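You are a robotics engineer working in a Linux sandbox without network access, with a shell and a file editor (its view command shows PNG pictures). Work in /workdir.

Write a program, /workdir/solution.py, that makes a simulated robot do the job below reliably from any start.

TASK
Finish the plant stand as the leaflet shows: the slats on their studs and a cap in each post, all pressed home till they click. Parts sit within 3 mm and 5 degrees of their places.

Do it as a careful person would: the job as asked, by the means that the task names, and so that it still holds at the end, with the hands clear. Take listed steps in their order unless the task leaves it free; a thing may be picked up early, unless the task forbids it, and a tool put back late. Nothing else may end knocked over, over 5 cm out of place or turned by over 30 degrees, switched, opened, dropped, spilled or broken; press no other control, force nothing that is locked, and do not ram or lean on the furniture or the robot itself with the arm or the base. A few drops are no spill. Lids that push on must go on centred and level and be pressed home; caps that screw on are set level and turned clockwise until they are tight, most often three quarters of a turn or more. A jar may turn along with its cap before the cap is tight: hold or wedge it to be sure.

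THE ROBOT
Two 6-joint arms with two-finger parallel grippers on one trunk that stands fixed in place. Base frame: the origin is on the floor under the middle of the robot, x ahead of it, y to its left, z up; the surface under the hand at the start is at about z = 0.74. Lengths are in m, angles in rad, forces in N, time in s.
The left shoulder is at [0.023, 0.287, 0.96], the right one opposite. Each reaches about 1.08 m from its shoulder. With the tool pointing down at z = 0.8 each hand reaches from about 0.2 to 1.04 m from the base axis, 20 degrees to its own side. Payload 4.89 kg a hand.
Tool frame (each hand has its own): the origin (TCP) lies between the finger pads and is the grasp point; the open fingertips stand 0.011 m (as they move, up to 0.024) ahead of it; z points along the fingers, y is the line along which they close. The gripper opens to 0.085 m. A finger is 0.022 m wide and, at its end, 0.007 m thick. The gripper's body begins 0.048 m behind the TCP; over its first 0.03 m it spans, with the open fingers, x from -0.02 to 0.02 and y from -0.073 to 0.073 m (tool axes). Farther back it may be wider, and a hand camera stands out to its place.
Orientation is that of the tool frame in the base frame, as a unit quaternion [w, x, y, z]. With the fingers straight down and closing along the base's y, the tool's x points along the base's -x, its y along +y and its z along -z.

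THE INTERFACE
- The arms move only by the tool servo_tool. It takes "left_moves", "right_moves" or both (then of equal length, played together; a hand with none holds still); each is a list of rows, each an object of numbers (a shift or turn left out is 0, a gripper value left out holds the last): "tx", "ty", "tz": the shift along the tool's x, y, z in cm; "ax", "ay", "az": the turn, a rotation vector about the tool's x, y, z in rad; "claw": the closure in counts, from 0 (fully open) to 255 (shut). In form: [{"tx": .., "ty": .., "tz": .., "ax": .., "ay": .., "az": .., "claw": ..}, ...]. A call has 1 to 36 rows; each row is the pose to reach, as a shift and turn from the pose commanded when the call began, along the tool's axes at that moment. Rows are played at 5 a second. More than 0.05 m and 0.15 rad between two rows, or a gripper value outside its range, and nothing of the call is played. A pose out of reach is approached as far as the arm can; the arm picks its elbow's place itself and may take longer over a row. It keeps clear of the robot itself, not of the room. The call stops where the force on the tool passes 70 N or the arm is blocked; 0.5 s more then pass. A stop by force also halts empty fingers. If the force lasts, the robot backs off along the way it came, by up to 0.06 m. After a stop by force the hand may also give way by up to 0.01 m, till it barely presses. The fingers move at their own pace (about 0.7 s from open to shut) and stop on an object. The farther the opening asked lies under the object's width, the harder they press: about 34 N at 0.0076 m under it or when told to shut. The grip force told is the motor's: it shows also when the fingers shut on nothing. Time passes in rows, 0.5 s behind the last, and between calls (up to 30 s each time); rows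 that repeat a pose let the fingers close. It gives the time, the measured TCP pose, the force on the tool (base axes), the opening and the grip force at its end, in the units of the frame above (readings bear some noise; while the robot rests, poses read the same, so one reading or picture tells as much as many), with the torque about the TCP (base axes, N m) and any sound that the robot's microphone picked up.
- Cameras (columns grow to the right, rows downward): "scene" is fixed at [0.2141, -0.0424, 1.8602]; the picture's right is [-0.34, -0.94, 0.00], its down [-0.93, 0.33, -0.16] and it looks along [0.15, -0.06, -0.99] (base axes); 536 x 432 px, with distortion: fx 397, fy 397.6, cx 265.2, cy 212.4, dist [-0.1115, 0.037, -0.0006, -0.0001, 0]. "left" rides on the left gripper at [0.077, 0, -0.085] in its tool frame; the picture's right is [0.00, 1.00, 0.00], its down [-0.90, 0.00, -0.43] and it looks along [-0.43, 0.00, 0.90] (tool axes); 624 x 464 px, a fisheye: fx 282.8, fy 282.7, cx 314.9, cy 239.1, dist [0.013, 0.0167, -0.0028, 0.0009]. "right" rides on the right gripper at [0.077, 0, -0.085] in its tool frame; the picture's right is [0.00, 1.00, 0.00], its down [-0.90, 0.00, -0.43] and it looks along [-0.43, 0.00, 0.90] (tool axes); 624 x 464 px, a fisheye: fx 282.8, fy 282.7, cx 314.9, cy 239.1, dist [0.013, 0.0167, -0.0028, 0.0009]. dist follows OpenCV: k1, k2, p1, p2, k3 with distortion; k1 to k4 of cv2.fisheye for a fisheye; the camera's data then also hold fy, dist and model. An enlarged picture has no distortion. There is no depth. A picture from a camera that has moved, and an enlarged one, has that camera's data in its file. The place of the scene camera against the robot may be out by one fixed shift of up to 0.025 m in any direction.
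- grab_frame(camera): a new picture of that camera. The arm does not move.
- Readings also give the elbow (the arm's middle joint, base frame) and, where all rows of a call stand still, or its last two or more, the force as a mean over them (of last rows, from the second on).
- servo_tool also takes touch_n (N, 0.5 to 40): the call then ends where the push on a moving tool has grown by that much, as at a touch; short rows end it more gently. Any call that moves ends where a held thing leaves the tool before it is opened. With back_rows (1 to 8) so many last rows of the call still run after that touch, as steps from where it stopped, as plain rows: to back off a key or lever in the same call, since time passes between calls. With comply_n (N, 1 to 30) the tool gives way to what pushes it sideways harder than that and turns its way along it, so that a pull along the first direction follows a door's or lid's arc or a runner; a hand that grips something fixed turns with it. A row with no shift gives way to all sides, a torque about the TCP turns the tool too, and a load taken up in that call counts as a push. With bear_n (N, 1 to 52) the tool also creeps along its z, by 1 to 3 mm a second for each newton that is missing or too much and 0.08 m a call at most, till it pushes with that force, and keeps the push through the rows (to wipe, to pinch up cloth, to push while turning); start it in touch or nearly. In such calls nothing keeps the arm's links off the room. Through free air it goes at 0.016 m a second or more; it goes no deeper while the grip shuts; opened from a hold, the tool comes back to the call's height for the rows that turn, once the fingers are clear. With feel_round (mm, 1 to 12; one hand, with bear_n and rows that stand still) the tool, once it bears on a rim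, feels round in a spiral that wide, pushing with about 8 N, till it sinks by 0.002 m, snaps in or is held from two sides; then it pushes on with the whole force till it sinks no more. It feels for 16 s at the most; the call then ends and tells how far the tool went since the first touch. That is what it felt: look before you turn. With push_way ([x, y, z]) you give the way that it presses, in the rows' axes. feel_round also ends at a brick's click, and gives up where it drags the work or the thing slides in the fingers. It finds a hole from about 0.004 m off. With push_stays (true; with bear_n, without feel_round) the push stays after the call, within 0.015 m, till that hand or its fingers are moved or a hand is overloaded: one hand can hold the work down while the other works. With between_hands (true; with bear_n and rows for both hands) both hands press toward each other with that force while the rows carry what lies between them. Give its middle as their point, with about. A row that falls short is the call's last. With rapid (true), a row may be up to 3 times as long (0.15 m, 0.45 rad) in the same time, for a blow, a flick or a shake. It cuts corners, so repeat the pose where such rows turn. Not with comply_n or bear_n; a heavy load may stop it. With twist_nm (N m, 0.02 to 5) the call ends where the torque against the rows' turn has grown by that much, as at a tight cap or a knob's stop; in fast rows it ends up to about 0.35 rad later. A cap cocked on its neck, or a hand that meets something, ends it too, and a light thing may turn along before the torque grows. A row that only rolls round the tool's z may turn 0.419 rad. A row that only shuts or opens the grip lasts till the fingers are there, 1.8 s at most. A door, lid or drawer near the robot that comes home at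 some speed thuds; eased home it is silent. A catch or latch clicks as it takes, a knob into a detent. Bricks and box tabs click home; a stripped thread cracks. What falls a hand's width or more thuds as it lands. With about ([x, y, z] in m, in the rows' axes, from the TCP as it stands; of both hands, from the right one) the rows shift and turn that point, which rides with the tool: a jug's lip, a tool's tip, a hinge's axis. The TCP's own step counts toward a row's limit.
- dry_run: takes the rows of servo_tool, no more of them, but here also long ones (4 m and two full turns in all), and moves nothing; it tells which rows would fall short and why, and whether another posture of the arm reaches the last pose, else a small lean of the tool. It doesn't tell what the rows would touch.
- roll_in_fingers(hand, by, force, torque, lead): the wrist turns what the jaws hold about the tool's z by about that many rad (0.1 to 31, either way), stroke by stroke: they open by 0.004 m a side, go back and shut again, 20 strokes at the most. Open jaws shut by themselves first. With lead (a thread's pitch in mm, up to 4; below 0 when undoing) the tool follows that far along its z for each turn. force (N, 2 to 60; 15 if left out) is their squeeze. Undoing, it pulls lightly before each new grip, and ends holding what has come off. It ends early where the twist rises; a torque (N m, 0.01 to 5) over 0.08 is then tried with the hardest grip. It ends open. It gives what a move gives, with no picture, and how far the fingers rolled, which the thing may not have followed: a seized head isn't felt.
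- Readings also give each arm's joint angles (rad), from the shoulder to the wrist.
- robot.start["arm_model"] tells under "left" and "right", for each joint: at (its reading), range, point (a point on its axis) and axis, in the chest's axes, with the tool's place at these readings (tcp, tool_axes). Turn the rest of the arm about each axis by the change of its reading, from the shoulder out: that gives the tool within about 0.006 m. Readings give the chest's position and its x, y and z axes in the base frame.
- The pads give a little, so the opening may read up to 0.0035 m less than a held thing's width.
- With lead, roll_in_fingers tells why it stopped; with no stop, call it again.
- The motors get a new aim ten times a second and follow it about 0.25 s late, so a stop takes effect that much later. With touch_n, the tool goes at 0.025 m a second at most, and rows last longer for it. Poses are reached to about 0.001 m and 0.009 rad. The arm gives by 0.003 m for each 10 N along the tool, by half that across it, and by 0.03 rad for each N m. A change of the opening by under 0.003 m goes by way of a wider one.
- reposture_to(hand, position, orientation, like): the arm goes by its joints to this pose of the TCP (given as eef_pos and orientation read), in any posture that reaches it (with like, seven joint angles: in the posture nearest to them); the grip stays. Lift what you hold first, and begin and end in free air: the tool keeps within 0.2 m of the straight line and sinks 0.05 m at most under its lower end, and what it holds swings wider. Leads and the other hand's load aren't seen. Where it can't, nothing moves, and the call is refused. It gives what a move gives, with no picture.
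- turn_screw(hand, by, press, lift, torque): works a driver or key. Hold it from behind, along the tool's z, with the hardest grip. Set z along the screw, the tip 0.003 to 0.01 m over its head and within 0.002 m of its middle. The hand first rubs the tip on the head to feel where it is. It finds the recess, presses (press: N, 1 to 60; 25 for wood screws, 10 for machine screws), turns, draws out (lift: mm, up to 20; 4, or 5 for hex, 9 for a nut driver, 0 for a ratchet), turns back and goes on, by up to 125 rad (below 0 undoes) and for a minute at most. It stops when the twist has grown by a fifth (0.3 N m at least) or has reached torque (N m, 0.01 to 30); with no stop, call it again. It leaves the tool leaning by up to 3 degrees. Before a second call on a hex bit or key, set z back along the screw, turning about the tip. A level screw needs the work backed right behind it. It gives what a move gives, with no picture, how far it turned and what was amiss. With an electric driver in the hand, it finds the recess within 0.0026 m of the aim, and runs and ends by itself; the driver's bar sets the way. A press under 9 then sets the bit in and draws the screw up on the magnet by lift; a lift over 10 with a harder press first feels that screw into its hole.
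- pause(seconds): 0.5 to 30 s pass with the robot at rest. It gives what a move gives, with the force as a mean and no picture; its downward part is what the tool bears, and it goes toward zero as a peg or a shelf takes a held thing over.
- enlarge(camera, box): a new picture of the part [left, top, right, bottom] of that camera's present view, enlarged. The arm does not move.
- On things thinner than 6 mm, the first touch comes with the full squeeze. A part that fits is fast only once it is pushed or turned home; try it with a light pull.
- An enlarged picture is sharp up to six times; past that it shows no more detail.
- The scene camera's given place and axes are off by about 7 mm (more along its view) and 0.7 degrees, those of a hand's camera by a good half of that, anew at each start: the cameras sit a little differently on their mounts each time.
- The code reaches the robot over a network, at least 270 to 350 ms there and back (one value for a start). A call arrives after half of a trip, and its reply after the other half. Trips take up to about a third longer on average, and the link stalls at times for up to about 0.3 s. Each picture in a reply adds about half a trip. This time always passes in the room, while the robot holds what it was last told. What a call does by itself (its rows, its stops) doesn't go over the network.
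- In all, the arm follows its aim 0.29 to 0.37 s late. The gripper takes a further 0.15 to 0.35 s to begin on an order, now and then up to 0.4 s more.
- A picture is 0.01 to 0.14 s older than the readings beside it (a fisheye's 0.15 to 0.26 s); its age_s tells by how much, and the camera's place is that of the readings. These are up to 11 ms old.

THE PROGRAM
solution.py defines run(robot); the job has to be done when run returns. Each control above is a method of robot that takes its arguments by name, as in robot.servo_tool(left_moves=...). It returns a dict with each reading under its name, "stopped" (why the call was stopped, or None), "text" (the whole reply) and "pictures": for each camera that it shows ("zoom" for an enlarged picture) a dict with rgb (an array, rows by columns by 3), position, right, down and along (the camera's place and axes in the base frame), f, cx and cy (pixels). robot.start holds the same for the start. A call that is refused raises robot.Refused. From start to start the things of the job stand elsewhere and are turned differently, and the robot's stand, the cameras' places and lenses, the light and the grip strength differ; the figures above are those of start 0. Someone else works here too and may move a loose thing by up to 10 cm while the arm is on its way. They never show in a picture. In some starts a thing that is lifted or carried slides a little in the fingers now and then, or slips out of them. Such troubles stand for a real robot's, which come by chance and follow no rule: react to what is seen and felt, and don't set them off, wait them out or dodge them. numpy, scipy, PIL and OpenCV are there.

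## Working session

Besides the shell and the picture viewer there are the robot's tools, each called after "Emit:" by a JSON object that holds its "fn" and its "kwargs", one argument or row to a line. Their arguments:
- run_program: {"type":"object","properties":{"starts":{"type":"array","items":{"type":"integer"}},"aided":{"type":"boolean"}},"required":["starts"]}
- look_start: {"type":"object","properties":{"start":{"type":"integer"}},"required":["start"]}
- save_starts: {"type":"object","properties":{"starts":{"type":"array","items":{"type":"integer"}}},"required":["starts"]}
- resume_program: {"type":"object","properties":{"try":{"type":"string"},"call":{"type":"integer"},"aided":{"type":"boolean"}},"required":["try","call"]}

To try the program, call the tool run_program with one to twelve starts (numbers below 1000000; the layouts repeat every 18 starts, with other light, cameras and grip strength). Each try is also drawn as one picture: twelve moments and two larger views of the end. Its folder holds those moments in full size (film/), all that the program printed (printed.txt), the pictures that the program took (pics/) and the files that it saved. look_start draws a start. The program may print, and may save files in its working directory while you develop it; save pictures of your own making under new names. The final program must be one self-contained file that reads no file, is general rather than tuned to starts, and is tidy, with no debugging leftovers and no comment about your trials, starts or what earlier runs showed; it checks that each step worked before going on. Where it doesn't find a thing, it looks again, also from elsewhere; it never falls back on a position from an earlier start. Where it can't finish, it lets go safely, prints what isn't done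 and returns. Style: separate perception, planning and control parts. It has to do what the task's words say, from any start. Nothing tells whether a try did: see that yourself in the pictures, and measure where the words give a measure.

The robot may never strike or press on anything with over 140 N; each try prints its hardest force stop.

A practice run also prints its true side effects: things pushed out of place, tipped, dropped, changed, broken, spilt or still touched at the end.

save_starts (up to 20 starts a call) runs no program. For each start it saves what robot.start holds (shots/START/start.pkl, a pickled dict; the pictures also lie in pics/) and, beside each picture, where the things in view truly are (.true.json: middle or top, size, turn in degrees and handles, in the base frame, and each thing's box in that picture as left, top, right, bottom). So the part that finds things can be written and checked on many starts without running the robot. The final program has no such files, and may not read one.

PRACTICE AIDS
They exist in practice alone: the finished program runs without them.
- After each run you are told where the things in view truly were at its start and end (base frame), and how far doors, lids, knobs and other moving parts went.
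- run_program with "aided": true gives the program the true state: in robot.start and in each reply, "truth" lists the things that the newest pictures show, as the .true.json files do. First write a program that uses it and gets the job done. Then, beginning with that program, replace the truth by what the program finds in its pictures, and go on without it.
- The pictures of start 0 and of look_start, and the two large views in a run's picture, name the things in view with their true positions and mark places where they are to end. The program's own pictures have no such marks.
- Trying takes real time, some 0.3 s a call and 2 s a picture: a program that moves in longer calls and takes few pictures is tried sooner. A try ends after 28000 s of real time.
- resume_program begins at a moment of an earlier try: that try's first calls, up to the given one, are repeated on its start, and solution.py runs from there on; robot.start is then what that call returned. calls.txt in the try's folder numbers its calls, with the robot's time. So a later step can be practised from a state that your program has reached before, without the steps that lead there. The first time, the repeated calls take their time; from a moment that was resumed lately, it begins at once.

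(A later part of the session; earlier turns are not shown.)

```bash
cd /workdir; sed -n 1,340p src/p2.py
```

```text
# =====================================================================================================
# Perception
# =====================================================================================================


def ramp(values, zero, one):
    return np.clip((values - zero) / (one - zero), 0, 1)


def chroma(rgb):
    """Redness and blueness against green, as logarithms, so that they hardly depend on the light."""
    logs = np.log(rgb + 3.0)
    return logs[..., 0] - logs[..., 1], logs[..., 2] - logs[..., 1]


def colour_cast(picture):
    """The chroma of the gripper's own grey body, which fills the bottom middle of a hand camera's picture."""
    height, width = picture["rgb"].shape[:2]
    body = picture["rgb"][int(0.95 * height):, int(0.44 * width):int(0.56 * width)]
    return tuple(float(np.clip(value, -0.12, 0.12)) for value in chroma(body.reshape(-1, 3).mean(0)))


class View:
    """One picture with its camera; `blind` are the boxes of the robot's hand that hide part of it."""

    def __init__(self, picture, mount_error=np.zeros(6), cast=(0.0, 0.0), blind=Boxes()):
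        axes = np.array([picture["right"], picture["down"], picture["along"]], float).T
        self.reported = make_pose(Rotation.from_matrix(axes).as_matrix(), picture["position"])
        self.pose = nudged(self.reported, mount_error)
        self.rgb, self.cast, self.blind = picture["rgb"], cast, blind
        self.focal = np.array([picture["f"], picture.get("fy", picture["f"])], float)
        self.centre = np.array([picture["cx"], picture["cy"]], float)
        self.model, self.distortion = picture.get("model"), picture.get("dist")
        self._maps = None

    @property
    def origin(self):
        return self.pose[:3, 3]

    def project(self, points):
        """Pixels of points; those outside the lens's field land far outside the picture."""
        local = (np.asarray(points, float) - self.origin) @ self.pose[:3, :3]
        flat = local[..., :2] / np.maximum(local[..., 2:], 1e-6)
        radius = np.linalg.norm(flat, axis=-1, keepdims=True) + 1e-12
        field = 4.0
        if self.model == "fisheye":
            angle, field = np.arctan(radius), math.tan(1.08)
            flat = flat / radius * angle * np.polyval([*self.distortion[::-1], 1], angle ** 2)
        elif self.model == "radial":
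            flat, field = flat * np.polyval([*self.distortion[1::-1], 1], radius ** 2), 1.3
        return np.where(radius < field, self.centre + self.focal * flat, -1000.0)

    def contains(self, pixels, border=1):
        return ((pixels >= border) & (pixels <= np.array(self.rgb.shape[1::-1]) - 1 - border)).all(-1)

    def map(self, name):
        """The smoothed picture, how much each pixel has one of the scene's colours (0 to 1), or a tint.

        Tints (ruddy, dull) rise steadily toward a part's colour, so that its edges show against a like background.
        """
        if self._maps is None:
            rgb = self.rgb.astype(np.float32)
            smooth = cv2.GaussianBlur(rgb, (0, 0), 0.7)
            red, blue = (cv2.GaussianBlur(tint - cast, (0, 0), 1.0) for tint, cast in zip(chroma(rgb), self.cast))
            vivid, hue = np.hypot(red, blue), np.degrees(np.arctan2(-blue, red))
            warm = ramp(vivid, 0.1, 0.18) * ramp(hue, 10, 20) * ramp(vivid, 0.95, 0.8)
            dark = ramp(smooth[..., 1], 170, 130)
            self._maps = {
                "smooth": smooth,
                "teal": ramp(-red, 0.2, 0.4) * ramp(blue - red, 0.15, 0.3) * ramp(blue, 0.25, 0.15),
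                "wood": warm * ramp(hue, 59, 51),
                "board": warm * ramp(hue, 53, 59) * ramp(hue, 105, 95),
                "bench": ramp(vivid, 0.1, 0.16) * ramp(hue, 105, 115) * ramp(hue, 168, 160),
                "black": ramp(np.hypot(red, blue - 0.02), 0.19, 0.09) * dark,
                "ruddy": 2.7 * ramp(red, 0.11, 0.43),
                "dull": 1.5 * ramp(vivid, 0.33, 0.03) * dark - 0.8 * np.log(smooth[..., 1] + 15),
            }
        return self._maps[name]

    def sample(self, name, pixels):
        pixels = pixels.astype(np.float32)
        return cv2.remap(self.map(name).astype(np.float32, copy=False), pixels[..., 0], pixels[..., 1],
                         cv2.INTER_LINEAR)


class Sheet:
    """A grid on a level plane, onto which pictures are laid and shapes are cast as a camera sees them."""

    def __init__(self, pose, half_x, half_y, cell):
        self.pose, self.cell = pose, cell
        self.half = np.array([round(half_x / cell), round(half_y / cell)])
        self.shape = tuple(2 * self.half[::-1] + 1)

    def point(self, column, row):
        x, y = (np.asarray(column) - self.half[0]) * self.cell, (np.asarray(row) - self.half[1]) * self.cell
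        return transform(self.pose, np.stack([x, y, np.zeros_like(x)], -1))

    def shadow(self, origin, boxes):
        """The cells that the boxes cover, seen from the origin."""
        mask = np.zeros(self.shape, np.uint8)
        local = inverse(self.pose)
        eye = transform(local, origin)
        rays = unit(transform(local, boxes.corners()) - eye)
        cells = (eye[:2] + rays[..., :2] * (eye[2] / np.maximum(-rays[..., 2:], 0.05))) / self.cell + self.half
        for corners in np.round(cells * 8).astype(np.int32):
            cv2.fillConvexPoly(mask, cv2.convexHull(corners), 1, shift=3)
        return mask.astype(np.float32)

    def lay(self, view, names, around=Surroundings()):
        """The view's colour maps on the sheet, followed by the mask of the cells that it sees."""
        pixels = view.project(self.point(*np.meshgrid(np.arange(self.shape[1]), np.arange(self.shape[0]))))
        above = around.screens[around.screens.corners()[..., 2].max(1, initial=0) > self.pose[2, 3] + 0.002]
        seen = view.contains(pixels) * (1 - self.shadow(view.origin, view.blind + above + around.alike))
        return [view.sample(name, pixels) * seen for name in names] + [seen]

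    def mosaic(self, views, names, around=Surroundings()):
        """The mean of each colour map over the views that see a cell, followed by their number."""
        *sums, count = np.sum([self.lay(view, names, around) for view in views], axis=0)
        return [total / np.maximum(count, 1) for total in sums] + [count]


def correlate(image, template):
    return cv2.filter2D(image, -1, template, borderType=cv2.BORDER_CONSTANT)


def peak(scores):
    _, best, _, (column, row) = cv2.minMaxLoc(scores)
    return best, column, row


def footprint(boxes, half, cell):
    """A template of the boxes as seen from straight above."""
    return Sheet(np.eye(4), half, half, cell).shadow(100 * Z, boxes)


def across(origin, points, tangents, outward):
    """Unit steps that cross a contour squarely, as seen from the origin, from its inside to its outside."""
    normals = unit(np.cross(tangents, points - origin))
    return normals * np.where((normals * outward).sum(1) < 0, -1, 1)[:, None]


def find_edges(view, points, normals, colour, span):
    """How far along each normal (within the span) the colour ends, and whether such an edge is there."""
    pixel = np.median(np.linalg.norm(points - view.origin, axis=1)) / view.focal[0]
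    step = max(0.5 * pixel, span / 30)
    near, far = max(1, round(pixel / step)), max(3, round(max(3 * pixel, 0.0007) / step))
    count = math.ceil(span / step) + 1
    offsets = np.arange(-count - far, count + far + 1) * step
    pixels = view.project(points[:, None] + offsets[:, None] * normals[:, None])
    tones, likeness = view.sample("smooth", pixels) ** 0.8, view.sample(colour, pixels)

    def moved(values, by):
        return values[:, far + by:far + by + 2 * count + 1]

    slope = np.linalg.norm(moved(tones, 1) - moved(tones, -1), axis=2)
    contrast = np.mean([moved(likeness, -by) - moved(likeness, by) for by in range(near, far + 1)], axis=0)
    merit = slope * np.clip(contrast, 0, 1) ** 2 / (1 + (offsets[far:-far] / span) ** 2)
    rows, best = np.arange(len(points)), 1 + merit[:, 1:-1].argmax(1)
    for _ in range(2):
        best = np.clip(best + np.argmax([slope[rows, best + by] for by in (-1, 0, 1)], axis=0) - 1, 1, 2 * count - 1)
    before, middle, after = (slope[rows, best + by] for by in (-1, 0, 1))
    fraction = np.clip(0.5 * (before - after) / np.minimum(before - 2 * middle + after, -1e-6), -0.5, 0.5)
    found = (contrast[rows, best] > 0.3) & view.contains(pixels[rows, best + far], border=3)
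    return (best - count + fraction) * step, found


# ----- The stand


def search_stand(views, around, half, cell, yaws):
    """The level pose near `around` that best explains the teal in the views, and how well (0 to 1)."""
    levels = []
    for bars in (LOW_RAILS, HIGH_RAILS, CROSSBARS):
        sheet = Sheet(around @ shift(z=bars.centres[0, 2]), half + 0.2, half + 0.2, cell)
        teal, count = sheet.mosaic(views, ["teal"])
        levels.append((bars, np.where(count > 0, teal, 0.1).astype(np.float32)))
    best = (-1.0, around)
    for yaw in yaws:
        total = 0
        for bars, teal in levels:
            inside, beside = (footprint(bars.grown(by).at(turn(Z, yaw)), 0.22, cell) for by in (-0.002, 0.03))
            total = total + correlate(teal, inside / inside.sum() - 0.5 * beside / beside.sum()) / len(levels)
        score, column, row = peak(total)
        if score / 0.8 > best[0]:
            x, y, _ = sheet.point(column, row)
            best = (score / 0.8, make_pose(around[:3, :3], (x, y, around[2, 3])) @ turn(Z, yaw))
    return best[1], best[0]


def find_stand(views):
    """The stand anywhere within the robot's reach, to about a centimetre."""
    middle = shift(0.65, 0, BENCH_HEIGHT + BOARD_THICKNESS)
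    rough, _ = search_stand(views, middle, 0.55, 0.008, np.radians(np.arange(0, 360, 5)))
    return search_stand(views, rough, 0.03, 0.003, np.radians(np.arange(-6, 6.1, 1)))


@dataclass
class Sighting:
    """Points on a post's opening (stand's axes), each on a plane through the camera (normals in its axes)."""
    view: View
    post: int
    points: np.ndarray
    normals: np.ndarray


def sight_posts(view, stand, posts, hidden_by=Boxes(), stray=0.02):
    """The edges of the open posts that the view shows within `stray` of where they are expected."""
    cell = 0.0005
    hole, mouth, rim = (footprint(Boxes([(0, 0, 0)], [(half, half, 0)]), 0.014, cell)
                        for half in (OPENING_HALF - 0.002, OPENING_HALF - 0.0005, POST_HALF - 0.0005))
    rim = rim - mouth
    sides = np.repeat([X, Y, -X, -Y], 9, axis=0)
    tangents = np.cross(Z, sides)
    outline = OPENING_HALF * (sides + tangents * np.tile(np.linspace(-0.72, 0.72, 9), 4)[:, None])
    sightings = []
    for post in posts:
        top = stand @ shift(*POST_TOPS[post])
        if unit(view.origin - top[:3, 3])[2] < 0.45:
            continue
        others = hidden_by + POSTS[np.arange(len(POSTS)) != post].at(stand)
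        sheet = Sheet(top, stray + 0.014, stray + 0.014, cell)
        teal, black, seen = sheet.lay(view, ["teal", "black"], Surroundings(others))
        scores = correlate(2 * black - seen, hole / hole.sum()) + correlate(2 * teal - seen, rim / rim.sum())
        edge = len(hole) // 2
        score, column, row = peak(scores[edge:-edge, edge:-edge])
        if score < 0.6:
            continue
        points = transform(make_pose(top[:3, :3], sheet.point(column + edge, row + edge)), outline)
        normals = across(view.origin, points, tangents @ top[:3, :3].T, sides @ top[:3, :3].T)
        offsets, found = find_edges(view, points, normals, "black", 0.0015)
        found &= ~(view.blind + others).crossed_by(view.origin, points)
        if (found.reshape(4, -1).sum(1) >= 3).sum() >= 3:
            rays = points + offsets[:, None] * normals - view.origin
            planes = unit(np.cross(tangents @ top[:3, :3].T, rays)) @ view.pose[:3, :3]
            sightings.append(Sighting(view, post, (POST_TOPS[post] + outline)[found], planes[found]))
    return sightings


def misfit(sighting, stand, camera):
    """In millimetres, how far the sighted points lie off their planes."""
    return 1000 * (transform(inverse(camera) @ stand, sighting.points) * sighting.normals).sum(1)


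def fit_stand(sightings, stand):
    """The stand slid and turned on its support to fit the sightings, and the typical misfit (mm)."""
    def placed(values):
        return nudged(stand, np.array([values[0], values[1], 0, 0, 0, values[2] * 5]) / 1000)

    def errors(values):
        return np.concatenate([misfit(one, placed(values), one.view.pose) for one in sightings] + [values * 0.2])

    result = least_squares(errors, np.zeros(3), loss="soft_l1", f_scale=0.2)
    return placed(result.x), float(np.median(np.abs(result.fun[:-3])))


def calibrate(sightings, stand):
    """Solve together for the stand's pose and the camera's error on its mount; also gives the typical misfit (mm)."""
    scale = np.array([0.02, 0.02, 0.001, 0.05] + [0.004] * 3 + [0.007] * 3)

    def unpack(values):
        values = values * scale
        return nudged(stand, np.array([*values[:3], 0, 0, values[3]])), values[4:]

    def errors(values):
        pose, mount = unpack(values)
        return np.concatenate([misfit(one, pose, nudged(one.view.reported, mount)) for one in sightings] + [0.3 * values])

    result = least_squares(errors, np.zeros(len(scale)), loss="soft_l1", f_scale=0.3)
    return *unpack(result.x), float(np.median(np.abs(result.fun[:-len(scale)])))


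def relocate_stand(scene, views, trusted=0.012):
    """Correct the stand's pose by the open posts in the views, if they show it. One post is `trusted` only so far."""
    sightings = [sighting for view in views for sighting in
                 sight_posts(view, scene.stand, scene.open_posts(), scene.mounted(), stray=0.012)]
    if not sightings:
        return False
    stand, typical = fit_stand(sightings, scene.stand)
    if typical > 0.4 or (len({sighting.post for sighting in sightings}) < 2 and distance(stand, scene.stand) > trusted):
        return False
    scene.stand = stand
    return True


def find_board(views, stand):
    """The pose of the parts board that the stand is on."""
    sheet = Sheet(stand, 0.36, 0.6, 0.003)
    board, wood, bench, _ = sheet.mosaic(views, ["board", "wood", "bench"], Surroundings(STAND.at(stand)))
    evidence = (board + 0.1 * wood - bench).astype(np.float32)
    stencil = Sheet(np.eye(4), 0.25, 0.45, sheet.cell)
    (_, column, row), yaw = max((peak(correlate(evidence, stencil.shadow(100 * Z, BOARD.at(turn(Z, yaw))))), yaw)
                                for yaw in np.radians(np.arange(-10, 10.1, 0.5)))
    return make_pose(stand[:3, :3], sheet.point(column, row)) @ turn(Z, yaw)


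def find_bench_limits(views, board):
    """From where to where the bench reaches along the board's x and y. It is taken to go on where no end is seen."""
    sheet = Sheet(board @ shift(z=-BOARD_THICKNESS), 0.3, 0.6, 0.002)
    black, _ = sheet.mosaic(views, ["black"])
    limits = []
    for axis, half in enumerate(BOARD.halves[0, :2]):
        middle, band = sheet.half[1 - axis], round(BOARD.halves[0, 1 - axis] / sheet.cell)
        floor = np.median(np.moveaxis(black, axis, 0)[middle - band:middle + band], axis=0)
        places = (np.arange(len(floor)) - sheet.half[axis]) * sheet.cell
        limits.append([way * (way * places[(way * places > half) & (floor > 0.3)]).min(initial=1.0) for way in (-1, 1)])
    return np.array(limits)


# ----- The loose parts


def outline(kind, pose, origin):
    """Points and outward normals of the part's silhouette, seen from the origin."""
    points, normals = [], []
    eye = transform(inverse(pose), origin)
    for index, (centre, half, radius) in enumerate(zip(kind.shape.centres, kind.shape.halves, kind.rounding)):
        core, own, steps, corners = half - radius, [], [], {}
        for along, first, second in ((0, 1, 2), (1, 2, 0), (2, 0, 1)):
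            for a, b in itertools.product((-1, 1), repeat=2):
                if (a * (eye - centre)[first] > core[first]) == (b * (eye - centre)[second] > core[second]):
                    continue
                way, outward = np.eye(3)[along], a * np.eye(3)[first] + b * np.eye(3)[second]
                count = int(np.clip(core[along] / 0.0006, 4, 30))
                own.append(centre + core * (outward + np.linspace(-0.95, 0.95, count)[:, None] * way))
                steps.append(across(eye, own[-1], way, outward))
                for end in (-1, 1):
                    corners.setdefault(tuple(outward + end * way), []).append(steps[-1][0])
        for signs, (before, after) in corners.items() if radius > 0.0015 else ():
            own.append(np.tile(centre + core * signs, (3, 1)))
            steps.append(unit(np.linspace(before, after, 5)[1:-1]))
        steps = np.concatenate(steps)
        own = np.concatenate(own) + radius * steps
        free = ~kind.shape[np.arange(len(kind.shape)) != index].crossed_by(eye, own + 0.0002 * steps, beyond=9)
        points.append(own[free])
        normals.append(steps[free])
    return transform(pose, np.concatenate(points)), np.concatenate(normals) @ pose[:3, :3].T


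def rings(pose, origin):
```

```bash
cd /workdir; sed -n 341,700p src/p2.py
```

```text
    """Points and outward normals of the two black rings on a slat's top, seen from the origin."""
    angles = np.tile(np.linspace(0, 2 * math.pi, 24, endpoint=False), 2)
    spokes = np.stack([np.cos(angles), np.sin(angles), 0 * angles], 1)
    points = transform(pose, RING_RADIUS * spokes + np.repeat([X, -X], 24, axis=0) * HALF_SPAN + SLAT.top * Z)
    spokes = spokes @ pose[:3, :3].T
    facing = unit(origin - points) @ pose[:3, 2] > 0.25
    return points[facing], across(origin, points, np.cross(pose[:3, 2], spokes), spokes)[facing]


def visible_edges(kind, pose, view, around, span):
    """For each contour of the part that the view should show: (is it a ring, points, normals, offsets, found)."""
    contours = [(False, around.blocking(view.origin), *outline(kind, pose, view.origin))]
    if kind is SLAT:
        points, normals = rings(pose, view.origin)
        contours.append((True, around.screens, points, -normals))
    for is_ring, screens, points, normals in contours:
        clear = view.contains(view.project(points), border=4) & ~(view.blind + screens).crossed_by(view.origin, points)
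        if clear.sum() >= 3:
            points, normals = points[clear], normals[clear]
            yield is_ring, points, normals, *find_edges(view, points, normals, kind.tint, span)


PLAUSIBLE, CONVINCING = 0.5, 0.7
FEWEST_EDGES = 30


@dataclass
class Fit:
    pose: np.ndarray
    agreement: float = 0.0     # share of the expected edges that are where the pose puts them
    ring_agreement: float = 0.0
    edges: int = 0
    stray: float = 1.0         # how far off those edges are on average, as a share of what is tolerated

    @property
    def merit(self):
        return self.agreement * (1 - 0.5 * self.stray) + 0.2 * self.ring_agreement


def best_fit(fits):
    return max(fits, key=lambda fit: fit.merit, default=Fit(np.eye(4)))


def fit_part(kind, pose, views, spread, around=Surroundings(), spans=(0.005, 0.003, 0.002, 0.0012, 0.0012), axes=None):
    """Refine a part's pose on its edges in the views.

    `spread` is how far the pose may be off: three shifts and three turns along `axes` (the part's own by default).
    """
    start = pose
    axes = pose[:3, :3] if axes is None else axes
    for span in spans:
        matches = [match[1:] for view in views for match in visible_edges(kind, pose, view, around, span)]
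        if not matches:
            return Fit(pose)
        points, normals, offsets, found = (np.concatenate(field) for field in zip(*matches))
        rows = np.hstack([normals @ axes, np.cross(points - pose[:3, 3], normals) @ axes])[found]
        drift = np.concatenate([(pose - start)[:3, 3] @ axes, rotation_vector(pose[:3, :3] @ start[:3, :3].T) @ axes])
        prior, step = (0.0005 / np.asarray(spread)) ** 2, np.zeros(6)
        for tolerance in (span, span / 2, span / 4, span / 4):
            weights = 1 / (1 + ((offsets[found] - rows @ step) / tolerance) ** 2) ** 2
            step = np.linalg.solve((rows.T * weights) @ rows + np.diag(prior),
                                   (rows.T * weights) @ offsets[found] - prior * drift)
        pose = make_pose(turn(axes @ step[3:])[:3, :3] @ pose[:3, :3], pose[:3, 3] + axes @ step[:3])
    return judge_part(kind, pose, views, around)


def judge_part(kind, pose, views, around=Surroundings(), tolerance=0.0006):
    strays, on_ring = [], []
    for view in views:
        pixel = np.linalg.norm(view.origin - pose[:3, 3]) / view.focal[0]
        for is_ring, _, _, offsets, found in visible_edges(kind, pose, view, around, 2 * tolerance + pixel):
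            strays.extend(np.where(found, np.abs(offsets) / (tolerance + pixel / 2), 1))
            on_ring += [is_ring] * len(found)
    strays, on_ring = np.array(strays), np.array(on_ring, bool)
    hits = strays < 1
    return Fit(pose, hits.sum() / max(len(hits), 2 * FEWEST_EDGES), hits[on_ring].sum() / max(on_ring.sum(), 8),
               len(hits), strays[hits].sum() / max(hits.sum(), 1))


def contrast_template(shape, rim):
    """Scores 1 where a colour fills the shape and stays off a rim that many cells wide."""
    around = cv2.dilate(shape, cv2.getStructuringElement(cv2.MORPH_ELLIPSE, (2 * rim + 1,) * 2)) - shape
    return shape / shape.sum(), around / around.sum()


def spot_slats(sheet, wood, seen, threshold=0.45):
    """Slats in a mosaic, best first, as (score, level pose)."""
    yaws = np.radians(np.arange(0, 180, 3))
    evidence = np.where(seen > 0, wood, 0.35).astype(np.float32)
    shapes = [footprint(SLAT.shape.at(turn(Z, yaw)), 0.125, sheet.cell) for yaw in yaws]
    scores = np.array([correlate(evidence, inside - 0.35 * around)
                       for inside, around in (contrast_template(shape, 4) for shape in shapes)])
    found = []
    while len(found) < 9:
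        index, row, column = np.unravel_index(scores.argmax(), scores.shape)
        if scores[index, row, column] < threshold:
            break
        pose = make_pose(sheet.pose[:3, :3], sheet.point(column, row)) @ turn(Z, yaws[index])
        found.append((float(scores[index, row, column]), pose))
        taken = sheet.shadow(pose[:3, 3] + 100 * Z, SLAT.shape.at(pose))
        for score, shape in zip(scores, shapes):
            score[correlate(taken, shape / shape.sum()) > 0.2] = 0
    return found


def spot_caps(sheet, black, seen, threshold=0.4):
    """Black lumps of a cap's size in a mosaic, best first, as (score, pose without a turn)."""
    reach = np.hypot(*np.mgrid[-15:16, -15:16]) * sheet.cell
    inside, beside = (mask.astype(np.float32) / mask.sum() for mask in (reach < 0.011, abs(reach - 0.025) < 0.004))
    scores = correlate(np.where(seen > 0, black, 0.2).astype(np.float32), inside - 0.9 * beside)
    found = []
    while len(found) < 12:
        score, column, row = peak(scores)
        if score < threshold:
            break
        found.append((score, shift(*sheet.point(column, row))))
        cv2.circle(scores, (column, row), round(0.022 / sheet.cell), 0, -1)
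    return found


@functools.cache
def cap_rotations(askew):
    """The rotations in which a cap rests on a level support (upright, upside down, on its side), or all of them."""
    if not askew:
        return [turn(Z, math.radians(yaw)) @ turn(Y, roll)
                for roll, whole in ((0, 90), (math.pi, 90), (CAP_LYING, 360)) for yaw in range(0, whole, 10)]
    return [turn(Z, 2.4 * index) @ turn(Y, math.acos(height)) @ turn(Z, spin)
            for index, height in enumerate(np.linspace(-0.99, 0.99, 70)) for spin in np.radians((0, 22, 45, 68))]


def search_cap(views, near, supports, around, rotations, stray=0.015):
    """Poses of a cap within `stray` of a point, best first, by its silhouette in the views."""
    cell, guesses = 0.001, []
    for support in supports:
        middle = shift(near[0], near[1], support + 0.013)
        sheet, stencil = Sheet(middle, stray + 0.036, stray + 0.036, cell), Sheet(middle, 0.036, 0.036, cell)
        layers = [sheet.lay(view, ["black"], around) for view in views]
        for rotation in rotations:
            pose = resting(CAP, rotation, *(near + 0.0065 * rotation[:3, 2])[:2], support)
            scores = 0
            for view, (black, seen) in zip(views, layers):
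                inside, beside = contrast_template(stencil.shadow(view.origin, CAP.shape.grown(-0.0004).at(pose)), 3)
                scores = scores + cv2.matchTemplate((black + 0.4 * (1 - seen)).astype(np.float32),
                                                    inside - 0.5 * beside, cv2.TM_CCORR) / len(views)
            away = np.hypot(*(np.indices(scores.shape) - len(scores) // 2)) * cell
            score, column, row = peak(scores - 2 * np.maximum(away - 0.008, 0).astype(np.float32))
            guesses.append((score, shift(*(np.array([column, row]) - len(scores) // 2) * cell) @ pose))
    return sorted(guesses, key=lambda guess: -guess[0])


def fit_cap(pose, views, around, askew):
    spread = [0.004, 0.004, 0.004, 0.3, 0.3, 0.3] if askew else [0.004, 0.004, 0.0002, 0.002, 0.002, 0.2]
    return fit_part(CAP, pose, views, spread, around, (0.003, 0.002, 0.002, 0.0012, 0.0012), axes=np.eye(3))


def measure_cap(views, near, supports, around, askew=False):
    """The best fit of a cap near a point, with its lowest point at one of the supports' heights."""
    guesses = search_cap(views, near, supports, around, cap_rotations(askew))
    tried = []
    for score, pose in guesses:
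        if score < max(0.3, guesses[0][0] - 0.15) or len(tried) == (16 if askew else 8):
            break
        if all(turn_between(pose, alike) > 0.45 for other in tried for alike in CAP.alike(other)):
            tried.append(pose)
    return best_fit([fit_cap(pose, views, around, askew) for pose in tried])


def measure_slat(views, near, around):
    """The best fit of a slat that lies about like `near`, on whichever face."""
    def fitted(pose):
        return fit_part(SLAT, pose, views, [0.01, 0.01, 0.01, 0.2, 0.05, 0.05], around,
                        (0.008, 0.005, 0.003, 0.002, 0.0012, 0.0012))

    fits = []
    for roll in np.radians((0, 25, -25, 90, 55, -55)):
        fit = fitted(near @ turn(X, roll))
        if fit.ring_agreement < 0.3:
            fit = best_fit([fit, fitted(fit.pose @ turn(X, math.pi))])
        fits.append(fit)
        if fit.agreement > 0.85 and fit.ring_agreement > 0.7:
            break
    return best_fit(fits)


def closest_views(views, point, screens=Boxes()):
    """The four views that show a point best."""
    def grain(view):
        hidden = (view.blind + screens).crossed_by(view.origin, point[None])[0]
        return (1 + 3 * hidden) * np.linalg.norm(view.origin - point) / view.focal[0]

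    return sorted((view for view in views if view.contains(view.project(point), border=8)), key=grain)[:4]


def laid_flat(pose, supports):
    """The pose nearest to this one in which a slat lies on a face on one of the supports."""
    up = max((way * pose[:3, index] for index in (1, 2) for way in (1, -1)), key=lambda axis: axis[2])
    rotation = turn(unit(np.cross(up, Z)), angle_between(up, Z)) @ make_pose(pose[:3, :3])
    return min((resting(SLAT, rotation, *pose[:2, 3], support) for support in supports),
               key=lambda flat: distance(flat, pose))


def measure_part(scene, part, views):
    """The fit of a loose part that is about where it is thought to be: lying level, unless it clearly does not."""
    around, point = scene.surroundings(part.kind, without=part), part.boxes().centres.mean(0)
    views = closest_views(views, point, around.screens)
    if not views:
        return Fit(part.pose)
    if part.kind is SLAT:
        askew = measure_slat(views, part.pose, around)
        level = fit_part(SLAT, laid_flat(askew.pose, scene.supports()), views, [0.004, 0.004, 0.0003, 0.001, 0.001, 0.1],
                         around, (0.002, 0.0012, 0.0012), axes=np.eye(3))
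        return level if level.agreement > 0.8 * askew.agreement else askew
    level, askew = measure_cap(views, point, scene.supports(), around), fit_cap(part.pose, views, around, askew=True)
    return level if level.agreement > 0.65 * askew.agreement else askew


def admit(scene, part):
    """Add a newly seen part to the scene, unless something else takes up its place."""
    if part.boxes().gap_to(scene.loose() + scene.assembly() + TRUNK + LEAFLET_AND_WALL.at(scene.board)) > -0.006:
        scene.add(part)


def update_parts(scene, views, centre, half_x, half_y):
    """In a region of the bench: measure the known parts anew, forget those that are gone and add new ones."""
    sheet = Sheet(make_pose(scene.board[:3, :3], (*centre[:2], scene.board[2, 3] + 0.006)), half_x, half_y, 0.002)
    for part in sorted(scene.parts, key=lambda part: distance(part.pose, sheet.pose)):
        if (np.abs(transform(inverse(sheet.pose), part.pose[:3, 3])[:2]) < (half_x, half_y)).all():
            fit = measure_part(scene, part, views)
            if fit.agreement > PLAUSIBLE:
                scene.parts.remove(part)
                part.pose, part.agreement = fit.pose, fit.agreement
                scene.add(part)
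            elif judge_part(part.kind, part.pose, views, scene.surroundings(part.kind, part)).edges >= FEWEST_EDGES:
                scene.parts.remove(part)
    for kind, spot in (SLAT, spot_slats), (CAP, spot_caps):
        around = scene.surroundings(kind)
        around.screens = around.screens.grown(0.004)
        for score, pose in spot(sheet, *sheet.mosaic(views, [kind.colour], around)):
            part = Part(kind, resting(kind, make_pose(pose[:3, :3]), *pose[:2, 3], scene.board[2, 3]))
            if part.boxes().gap_to(scene.loose()) > -0.016:
                fit = measure_part(scene, part, views)
                if fit.agreement > PLAUSIBLE:
                    admit(scene, Part(kind, fit.pose, fit.agreement))
                elif score > 0.7:
                    admit(scene, part)


def has_dropped_in(scene, seat, views):
    """Whether the views show a part in a seat that is thought to be empty."""
    pose = shift(z=0.002) @ scene.stand @ seat.place
    fit = fit_part(seat.kind, pose, closest_views(views, pose[:3, 3]), [0.0005, 0.0005, 0.002, 0.02, 0.02, 0.005],
                   scene.surroundings(seat.kind), (0.003, 0.002, 0.0012, 0.0012))
    return fit.agreement > PLAUSIBLE and distance(fit.pose, pose) < 0.005


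def carve(scene, kind, views, centre, half=0.22, cell=0.004):
    """For a block of space over the bench: how well the views agree on the kind's colour in each cell.

    Also gives the matrix that takes a cell's indices to its place.
    """
    around = scene.surroundings(kind)
    around.screens = around.screens.grown(0.002)
    floor = make_pose(scene.board[:3, :3], (*centre[:2], min(scene.supports())))
    sheets = [Sheet(floor @ shift(z=cell * level), half, half, cell) for level in range(round(0.2 / cell))]
    layers = (sheet.mosaic(views, [kind.colour], around) for sheet in sheets)
    evidence = np.array([(colour - 0.5) * count / (count + 2) for colour, count in layers]).T
    places = make_pose(floor[:3, :3] * cell, sheets[0].point(0, 0))
    return ndimage.gaussian_filter(evidence, 0.007 / cell, mode="constant", cval=-0.2), places


def trace_slat(evidence, places):
    """The pose, but for its roll, of the line of a slat's length that runs through the best cells."""
    reach = round(SLAT.shape.halves[0, 0] / np.linalg.norm(places[:3, 0]))
    strong = np.argwhere(evidence >= min(0.4 * evidence.max(), evidence.max()))
    first, second = strong[np.random.default_rng(0).integers(len(strong), size=(2, 6000))]
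    ways = unit(second - first + 0.001 * X)
    lines = first[:, None] + ways[:, None] * np.arange(-2 * reach, 2 * reach + 1)[:, None]
    values = ndimage.map_coordinates(evidence, lines.transpose(2, 0, 1), order=1, cval=-0.2)
    scores = ndimage.uniform_filter1d(values, 2 * reach + 1, axis=1, mode="constant", cval=-0.2)
    line, step = np.unravel_index(scores.argmax(), scores.shape)
    along = unit(places[:3, :3] @ ways[line])
    side = unit(np.cross(Z + 0.001 * Y, along))
    return make_pose(np.array([along, side, np.cross(along, side)]).T, transform(places, lines[line, step]))


def find_fallen(scene, kind, views, centre):
    """Look near a point for a part that may lean on something or lie on the stand, and add it to the scene."""
    evidence, places = carve(scene, kind, views, centre)
    cells, around = transform(places, np.moveaxis(np.indices(evidence.shape), 0, -1)), scene.surroundings(kind)
    for _ in range(3):
        if evidence.max() < 0.02:
            return
        if kind is SLAT:
            guess = trace_slat(evidence, places)
            fit = best_fit([measure_slat(closest_views(views, guess[:3, 3]), guess @ shift(x=slide), around)
                            for slide in (0, 0.014, -0.014)])
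        else:
            guess = shift(*cells.reshape(-1, 3)[evidence.argmax()])
            fit = measure_cap(closest_views(views, guess[:3, 3]), guess[:3, 3],
                              guess[2, 3] - np.array([0.009, 0.014, 0.019]), around, askew=True)
        if fit.agreement > PLAUSIBLE:
            return admit(scene, Part(kind, fit.pose, fit.agreement))
        evidence[(np.abs(transform(inverse(guess), cells)) < kind.shape.halves[0] + 0.01).all(-1)] = -0.2


def measure_held(kind, expected, tool, view, width):
    """The fit of a part in the fingers: as deep in them as expected, unless it has clearly slid or turned."""
    view, around = copy.copy(view), Surroundings(alike=blind_spots(width, 0.0004).at(tool))
    view.blind = Boxes()

    def fitted(along, deeper, pitch, freedom):
        start = tool @ shift(along / 1000, 0, deeper / 1000) @ turn(Y, pitch) @ inverse(tool) @ expected
        spread = [0.004, 0.0007, 0.0007 * freedom, 0.005, 0.008 * (freedom if kind is SLAT else 1), 0.01]
        return fit_part(kind, start, [view], spread, around, (0.003, 0.002, 0.0012, 0.0008, 0.0008), tool[:3, :3])

    slides = [(0, 0), (5, 0), (-5, 0), (0, 7), (0, -7), (10, 0), (-10, 0), (-6, 7), (6, -7)]
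    kept, moved = fitted(0, 0, 0, 1), best_fit(fitted(*slide, 0, 8) for slide in slides)
    if kind is SLAT and moved.merit < 0.75:
        starts = itertools.product((0, 8, -8, 16, -16, 24, -24), (0,), (0, 0.1, -0.1, 0.25, -0.25))
        moved = best_fit([moved] + [fitted(*start, 8) for start in starts])
    change = difference(tool, moved.pose @ inverse(expected) @ tool)
    return moved if moved.merit > kept.merit + (0.02 if abs(change[2]) > 0.0025 or abs(change[4]) > 0.03 else 0.1) else kept
```

```bash
cd /workdir; cat src/p3.py
```

```text
# =====================================================================================================
# Planning
# =====================================================================================================

FINGERS_DOWN = turn(Y, math.pi)
SIGHT_LINE = unit(np.array([-0.24, 0.0, 1.0]))
APPROACH = 0.05
LIFT = 0.03
ENTRY_GAP = 0.004
RELEASE = 0.0044
CRUISING_HEIGHTS = (0, 0.86, 0.9, 0.95, 1.0, 1.07)
TIPPING = math.radians(42)


def backed(pose, by):
    return pose @ shift(z=-by)


def lean(pose):
    return angle_between(pose[:3, 2], -Z)


@functools.cache
def attitudes():
    """Tool orientations to choose from: every yaw, upright or leaning to any side."""
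    leans = [np.eye(4)] + [turn((math.cos(way), math.sin(way), 0), amount)
                           for amount in (0.22, 0.45, 0.7) for way in np.radians(np.arange(0, 360, 45))]
    return [leaning @ turn(Z, yaw) @ FINGERS_DOWN for leaning in leans for yaw in np.radians(np.arange(0, 360, 30))]


# ----- The arm


def rods(*links):
    """Boxes around links, each given as (start, end, radius)."""
    starts, ends, radii = (np.array(field) for field in zip(*links))
    along = unit(ends - starts)
    side = unit(np.cross(along, Z + 0.001 * X))
    halves = np.stack([np.linalg.norm(ends - starts, axis=1) / 2, 0.9 * radii, 0.9 * radii], 1)
    return Boxes((starts + ends) / 2, halves, np.stack([along, side, np.cross(along, side)], 2), margins=0.005)


@dataclass
class Posture:
    roll: float       # the last joint's angle
    strain: float     # 0 at ease, 1 at the limit for plans; what lies beyond is kept for corrections
    joints: tuple     # shoulder, elbow, first wrist joint, wrist centre
    axes: tuple       # toward the upper arm's side, along the middle wrist joint, along the tool

    def links(self):
        """Base, shoulder, upper arm, elbow, forearm and the three links of the wrist."""
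        (shoulder, elbow, bend, wrist), (side, middle, tool) = self.joints, self.axes
        return rods((shoulder - 0.16 * Z, shoulder + 0.07 * Z, 0.068), (shoulder, shoulder + 0.2 * side, 0.06),
                    (shoulder + 0.138 * side, elbow + 0.138 * side, 0.05),
                    (elbow - 0.05 * side, elbow + 0.2 * side, 0.06), (elbow, bend, 0.042),
                    (bend - 0.05 * side, bend + 0.134 * side, 0.04), (wrist - 0.16 * middle, wrist, 0.04),
                    (wrist - 0.06 * tool, wrist + 0.1 * tool, 0.04))


class Arm:
    """An arm's kinematics in its elbow-up posture, with the lengths taken from the robot's own model."""

    def __init__(self, model, chest):
        points, axes = transform(chest, model["point"]), np.array(model["axis"]) @ chest[:3, :3].T
        wrist = points[5] + axes[5] * ((points[6] - points[5]) @ axes[5])
        self.shoulder, self.offset = points[0], (wrist - points[0]) @ axes[1]
        self.upper, self.fore, self.drop = (np.linalg.norm(np.cross(end - start, axes[1])) for start, end in
                                            ((points[1], points[3]), (points[3], points[4]), (points[4], wrist)))
        self.tool = np.linalg.norm(transform(chest, model["tcp"]) - wrist)
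        self.parking = self.pose_at(np.array([0.5, math.copysign(0.48, self.shoulder[1]), 1.2]), -Z, 0.0)

    def _wrist(self, position, axis):
        """The wrist centre, the normal of the arm's plane and the axis of the middle wrist joint."""
        wrist = position - self.tool * axis
        x, y, _ = wrist - self.shoulder
        heading = math.atan2(y, x) - math.asin(self.offset / max(math.hypot(x, y), abs(self.offset)))
        cos, sin = math.cos(heading), math.sin(heading)
        middle = np.array([-axis[2] * cos, -axis[2] * sin, axis[0] * cos + axis[1] * sin])
        return wrist, np.array([-sin, cos, 0.0]), middle / math.sqrt(middle @ middle)

    def pose_at(self, position, axis, roll):
        middle = self._wrist(position, axis)[2]
        return make_pose(np.array([-middle, np.cross(middle, axis), axis]).T, position) @ turn(Z, roll)

    def roll(self, pose):
        middle = self._wrist(pose[:3, 3], pose[:3, 2])[2]
        return math.atan2(middle @ pose[:3, 1], -middle @ pose[:3, 0])

    def posture(self, pose):
        """How the arm stands with the tool at this pose; None where it cannot."""
        wrist, normal, middle = self._wrist(pose[:3, 3], pose[:3, 2])
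        ahead, roll = np.array([normal[1], -normal[0], 0.0]), self.roll(pose)
        bend = wrist - self.drop * middle - self.offset * normal
        out, up = (bend - self.shoulder) @ ahead, bend[2] - self.shoulder[2]
        fold = math.acos(max(-1, min(1, (out ** 2 + up ** 2 - self.upper ** 2 - self.fore ** 2)
                                     / (2 * self.upper * self.fore))))
        if not 0.2 < fold < 2.75 or abs(roll) > 3.0 or out < 0.03:
            return None
        rise = math.atan2(up, out) + math.atan2(self.fore * math.sin(fold), self.upper + self.fore * math.cos(fold))
        elbow = self.shoulder + self.upper * (math.cos(rise) * ahead + math.sin(rise) * Z)
        strain = max(0.0, (0.95 - fold) / 0.5, (fold - 2.2) / 0.4, (abs(roll) - 2.0) / 0.85, (0.2 - out) / 0.12)
        return Posture(roll, strain, (self.shoulder, elbow, bend, wrist),
                       (math.copysign(1, self.offset) * normal, middle, pose[:3, 2]))

    def crossing(self, pose):
        """A cost for reaching over toward the other arm."""
        return max(0.0, 0.2 - pose[1, 3] / self.shoulder[1] * 0.6)

    def shape(self, pose):
        posture = self.posture(pose)
        return hand_shape(FULL_OPENING).at(pose) + (posture.links() if posture else Boxes())


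# ----- Grasps


@dataclass(eq=False)
class Grasp:
    tool: np.ndarray     # the tool's pose in the part's axes
    width: float
    off_centre: float
    cost: float


@functools.cache
def grasps_of(kind):
    """Every way to hold the part between two opposite faces, cheaper the more of the pads bears on them."""
    if kind is SLAT:
        holds, slides = [(1, SLAT.shape), (2, SLAT.shape)], np.arange(-3, 4) * 0.03
    else:
        end_to_end = Boxes.spanning([(-0.01, 0.01, -0.01, 0.01, -CAP.top - CAP.engagement, CAP.top)])
        holds, slides = [(0, CAP.shape[:1]), (1, CAP.shape[:1]), (2, end_to_end)], np.arange(-1, 2) * 0.006
    pad = np.mgrid[-0.0105:0.011:0.001, 0:1, -0.0195:0:0.001].reshape(3, -1).T
    grasps = []
    for (index, held), way, angle in itertools.product(holds, (1, -1), np.radians(np.arange(0, 360, 6))):
        closing, first, width = way * np.eye(3)[index], np.eye(3)[index - 2], 2 * held.halves[0, index]
        attitude = make_pose(np.array([first, closing, np.cross(first, closing)]).T, held.centres[0]) @ turn(Y, angle)
        if kind is SLAT and abs(attitude[0, 2]) > 0.6:
            continue
        for slide, depth in itertools.product(slides, np.array([4.5, 3, 1.5, 0, -2, -3.5, -5, -7, -9]) / 1000):
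            tips = (shift(x=slide) @ attitude if kind is SLAT else attitude @ shift(x=slide)) @ shift(z=depth)
            square_millimetres = (np.abs(transform(tips, pad) - held.centres) <= held.halves).all(1).sum()
            if square_millimetres >= 40:
                cost = max(0.0, 1 - square_millimetres / 195) + 15 * (abs(slide) + 0.0045 - depth)
                grasps.append(Grasp(backed(tips, fingertip(width)), width, abs(slide), cost))
    return grasps


@dataclass(eq=False)
class Transfer:
    """One hand's way to take a part to a goal, which is its seat or else a free place on the board."""
    side: str
    part: Part
    grasp: Grasp
    opening: float
    goal: np.ndarray
    seat: Seat | None
    cost: float


def entry_and_overhead(kind, goal, grip, stand):
    """The tool poses just before the part enters its seat, and from where the camera sees both apart."""
    entry = shift(z=kind.engagement + ENTRY_GAP) @ goal
    short = stand[2, 3] + POST_TOPS[:, 2].max() + 0.015 - kind.shape.at(entry).corners()[..., 2].min()
    return entry @ grip, backed(entry @ grip, max(0.045, short / math.cos(lean(entry @ grip))))


class Planner:
    """Plans for one arm among given obstacles."""

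    def __init__(self, side, arm, scene, obstacles):
        self.side, self.arm, self.scene, self.obstacles = side, arm, scene, obstacles
        self._openings = {}

    def gap(self, pose, gear, strain=math.inf):
        """The least room around the arm and the `gear` on its tool; -1 where the arm cannot go."""
        posture = self.arm.posture(pose)
        if posture is None or posture.strain > strain:
            return -1.0
        hand, links = gear.at(pose), posture.links()
        gap = (hand + links[3:]).gap_to(self.obstacles)
        own = min(hand.gap_to(links[:5], enough=0.001), links[5:].gap_to(links[:3], enough=0.001))
        return gap if own > (0 if strain <= 1 else -0.004) else min(gap, own)

    def allows(self, poses, gear, room=0.0):
        return all(self.gap(pose, gear, strain=1) >= room for pose in poses)

    # ----- Routes

    def _leg(self, start, goal):
        """Poses along a straight line on which the last joint turns evenly, so that it stays within its range."""
        rolls = [self.arm.roll(start), self.arm.roll(goal)]
        sweep = abs(rolls[1] - rolls[0]) + angle_between(start[:3, 2], goal[:3, 2])
        count = max(1, math.ceil(distance(start, goal) / 0.03), math.ceil(sweep / 0.12))
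        blends = [(share, start + share * (goal - start)) for share in np.arange(1, count) / count]
        return [self.arm.pose_at(blend[:3, 3], unit(blend[:3, 2]), np.interp(share, (0, 1), rolls))
                for share, blend in blends] + [goal, goal]

    def _raised(self, pose, height, inward):
        toward_shoulder = unit((self.arm.shoulder - pose[:3, 3]) * (1, 1, 0))
        return shift(*max(0.0, height - pose[2, 3]) * (Z + inward * toward_shoulder)) @ pose

    def _overhang(self, path):
        """How far, at worst, the tool comes nearer to the bench's edge than suits a load at its height."""
        places = np.array([pose[:3, 3] for pose in path])
        return (0.5 * (places[:, 2] - self.scene.board[2, 3]) - self.scene.inside_bench(places)).max()

    def route(self, start, goal, gear, laden=False, room=0.014):
        """Poses from start to goal that keep `room` free, or near the ends as much as these have; None if none."""
        ends = [(end, self.gap(end, gear)) for end in (start, goal)]
        if ends[1][1] < -0.01:
            return None

        def clear(pose):
            needed = min([room] + [gap - 0.001 + 0.1 * distance(pose, end) for end, gap in ends])
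            return self.gap(pose, gear) >= needed

        hub = self.arm.pose_at(np.array([0.5, self.arm.shoulder[1] / 3, 1.05]), -Z,
                               (self.arm.roll(start) + self.arm.roll(goal)) / 2)
        def paths():
            for through, inward, height in itertools.product(([], [hub]), (0, 0.4, -0.4, 1), CRUISING_HEIGHTS):
                corners = [start, self._raised(start, height, inward), *through, self._raised(goal, height, inward), goal]
                yield [pose for before, after in itertools.pairwise(corners) if not np.allclose(before, after)
                       for pose in self._leg(before, after)] or [goal]

        least = max(0.0, self._overhang([start, goal])) + 0.005
        ordered = sorted(paths(), key=lambda path: max(least, self._overhang(path))) if laden else paths()
        return next((path for path in ordered if all(map(clear, path[::4])) and all(map(clear, path))), None)

    # ----- Places to look and to press from

    def viewpoints(self, target, reach, gear, now, earlier=(), vary_roll=False):
        """A few (cost, tool pose) that show the target from about `reach` away and unlike the earlier views."""
        options = []
        for attitude, stretch in itertools.product(attitudes(), (1.0, 1.3, 1.7)):
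            sight = attitude[:3, :3] @ SIGHT_LINE
            pose = shift(*target - stretch * reach * sight - (attitude @ CAMERA_MOUNT)[:3, 3]) @ attitude
            posture = self.arm.posture(pose)
            if posture is None or posture.strain > 1 or pose[2, 3] > 1.2:
                continue
            cost = (abs(angle_between(sight, -Z) - 0.35) + 0.4 * lean(pose) + 2 * (stretch - 1)
                    + 0.3 * posture.strain + 0.08 * abs(posture.roll - self.arm.roll(now)) + self.arm.crossing(pose))
            for view in earlier:
                cost += 2 * math.exp(-(angle_between(sight, unit(target - view.origin)) / 0.4) ** 2)
                cost += vary_roll * math.exp(-angle_between(pose[:3, 1], view.pose[:3, 0]) ** 2)
            options.append((cost, pose))
        around = target + 0.018 * np.array([Z, X, Y, -X, -Y])
        screens, floor = self.scene.assembly(), self.scene.off_bench()
        screens = screens[[screens[index:index + 1].gap_to(Boxes([target], [(0.02,) * 3])) > 0
                           for index in range(len(screens))]]
        free = (option for option in sorted(options, key=lambda option: option[0])
                if self.allows([option[1]], gear, room=0.025))

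        def spoilt(eye):
            return (3 * screens.crossed_by(eye, around) + 1.5 * floor.crossed_by(eye, around, beyond=9)).mean()

        return [(cost + spoilt((pose @ CAMERA_MOUNT)[:3, 3]), pose) for cost, pose in itertools.islice(free, 40)]

    def pressing(self, point, now):
        """The tool pose at which the shut fingertips rest on a point from above; None if there is none."""
        options = []
        for attitude in [make_pose(now[:3, :3]), *attitudes()]:
            lowest = np.clip(-attitude[2, :2] / 0.1, -1, 1) * (PAD_HALF_WIDTH, 0.007)
            pose = shift(*point) @ attitude @ shift(-lowest[0], -lowest[1], -fingertip(0))
            options.append((3 * lean(pose) + turn_between(pose, now), pose))
        return next((pose for _, pose in sorted(options, key=lambda option: option[0])
                     if self.allows([shift(z=0.004) @ pose, shift(z=0.02) @ pose], hand_shape(0))), None)

    # ----- Transfers

    def _opening(self, part, grasp):
        """The widest useful opening with which the hand gets to this grasp; None if it cannot."""
        if (part, grasp) not in self._openings:
            tool, found = part.pose @ grasp.tool, None
            for opening in grasp.width + np.array([0.007, 0.014, 0.022]):
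                if not self.allows([backed(tool, by) for by in (0, APPROACH / 2, APPROACH)],
                                   hand_shape(grasp.width, opening)):
                    break
                found = opening
            self._openings[part, grasp] = found if self.arm.posture(shift(z=LIFT) @ tool) else None
        return self._openings[part, grasp]

    def way_in(self, kind, goal, grip, width, seated, strain=1):
        """The tool pose from which a held part is lowered onto its goal; None if the hand cannot get it there."""
        tool = shift(z=seated * kind.let_go_at) @ goal @ grip
        above = entry_and_overhead(kind, goal, grip, self.scene.stand) if seated else [shift(z=LIFT) @ tool]
        gear = hand_shape(width, width + (RELEASE if seated else 3 * RELEASE))
        return above[-1] if all(self.gap(pose, gear, strain) >= 0 for pose in (tool, backed(tool, LIFT), *above)) else None

    def _has_routes(self, plan, above):
        tool, grasp = plan.part.pose @ plan.grasp.tool, plan.grasp
        laden = hand_shape(grasp.width) + plan.part.kind.shape.at(inverse(grasp.tool))
        return (self.route(self.arm.parking, backed(tool, APPROACH), hand_shape(plan.opening))
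                and self.route(shift(z=LIFT) @ tool, above, laden))

    def transfer(self, part, goals, seat=None):
        """The cheapest way to take the part to one of the goals, which differ only in yaw; None if there is none."""
        grasps = grasps_of(part.kind)
        tools = np.array([grasp.tool for grasp in grasps])
        taking, giving = (np.arccos(np.clip(-(pose @ tools)[:, 2, 2], -1, 1)) for pose in (part.pose, goals[0]))
        costs = np.array([grasp.cost for grasp in grasps]) + 0.5 * (taking + giving) + taking ** 2 + giving ** 2
        if seat:
            costs += 2 * giving + 1.5 * np.maximum(0, -(goals[0] @ tools)[:, 2, 0])
            costs += [1.5 * (inverse(grasp.tool)[0, 3] > 0.015) for grasp in grasps]
            costs[[grasp.off_centre > 0.04 for grasp in grasps]] = math.inf
        costs[np.maximum(taking, giving) > (0.65 if seat else 1.05)] = math.inf
        best = None
        for index in np.argsort(costs):
            if costs[index] >= (best.cost if best else math.inf):
                break
            grasp = grasps[index]
            before = self.arm.posture(part.pose @ grasp.tool)
            for goal in goals if before and before.strain <= 1 else ():
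                after = self.arm.posture(goal @ grasp.tool)
                if after is None or after.strain > 1:
                    continue
                cost = (costs[index] + 0.2 * (before.strain + after.strain) + 0.05 * abs(after.roll - before.roll)
                        + self.arm.crossing(part.pose) + self.arm.crossing(goal))
                opening = None if best and cost >= best.cost else self._opening(part, grasp)
                above = self.way_in(part.kind, goal, grasp.tool, grasp.width, bool(seat)) if opening else None
                if above is not None:
                    cost += 2500 * (grasp.width + 0.022 - opening) ** 2
                    plan = Transfer(self.side, part, grasp, opening, goal, seat, cost)
                    if (best is None or cost < best.cost) and self._has_routes(plan, above):
                        best = plan
        return best


def ways_to_lay(kind):
    """As (tilt when it is let go, tilt in which it settles, stops that it may still need on the way to its seat)."""
    level = np.eye(4)
    if kind is SLAT:
        return [(level, level, 0)] + [(turn(X, way * TIPPING), level, 0) for way in (1, -1)]
    return [(level, level, 0)] + [(tilt, tilt, 1) for tilt in CAP.alike(turn(Y, CAP_LYING))]


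def free_places(scene, part, tilt, near):
    """Lists of poses, one list a place, in which the part can rest on the board with room around it."""
    others = scene.loose(without=part) + Boxes.spanning([(-0.11, 0.11, -0.185, 0.185, 0, 0.15)]).at(scene.stand)
    places = []
    for x, y in itertools.product(np.arange(-0.14, 0.11, 0.04), np.arange(-0.36, 0.37, 0.04)):
        poses = [resting(part.kind, turn(Z, k * math.pi / 2) @ tilt, x, y, 0) for k in range(4)]
        poses = [scene.board @ pose for pose in poses
                 if (np.abs(part.kind.shape.at(pose).corners()[..., :2]) < BOARD.halves[0, :2] - 0.004).all()]
        rooms = [part.kind.shape.at(pose).gap_to(others, enough=0.06) for pose in poses]
        if max(rooms, default=0) > 0.015:
            roomy = [pose for pose, room in zip(poses, rooms) if room > max(rooms) - 0.005]
            places.append((distance(roomy[0], near) - 8 * max(rooms), roomy))
    chosen = []
    for _, poses in sorted(places, key=lambda place: place[0]):
        if all(distance(poses[0], other[0]) > 0.1 for other in chosen):
            chosen.append(poses)
    return chosen


def parts_for(scene, seat):
    """The loose parts that fit the seat, first the one that leaves the shortest ways for all the rest."""
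    parts, seats = scene.loose_parts(seat.kind), scene.empty_seats(seat.kind)
    ways = np.array([[distance(part.pose, scene.stand @ other.place) for other in seats] for part in parts])
    ways = ways.reshape(len(parts), len(seats))
    meant = [parts[row] for row, column in zip(*linear_sum_assignment(ways ** 2)) if seats[column] is seat]
    return sorted(parts, key=lambda part: (part.failures, part.agreement == 0, part not in meant,
                                           distance(part.pose, scene.stand @ seat.place)))


def plan_transfer(planners, part, seat, stops=2):
    """Straight to the seat if one grasp serves both ends; else to the first of at most so many stops on the board."""
    def cheapest(goals, seated=None):
        plans = (planner.transfer(part, goals, seated) for planner in planners)
        return min(filter(None, plans), key=lambda plan: plan.cost, default=None)

    scene = planners[0].scene
    home = scene.stand @ seat.place
    plan = cheapest(part.kind.alike(home), seat)
    if plan:
        return plan
    for tilt, settled, further in ways_to_lay(part.kind):
        for goals in free_places(scene, part, tilt, home) if further < stops else ():
            plans = filter(None, (cheapest([goal]) for goal in goals))
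            for plan in sorted(plans, key=lambda plan: plan.cost):
                lying = make_pose(plan.goal[:3, :3]) @ inverse(tilt) @ settled
                lying = resting(part.kind, lying, *plan.goal[:2, 3], scene.board[2, 3])
                if plan_transfer(planners, Part(part.kind, lying), seat, further):
                    return plan
    return None
```

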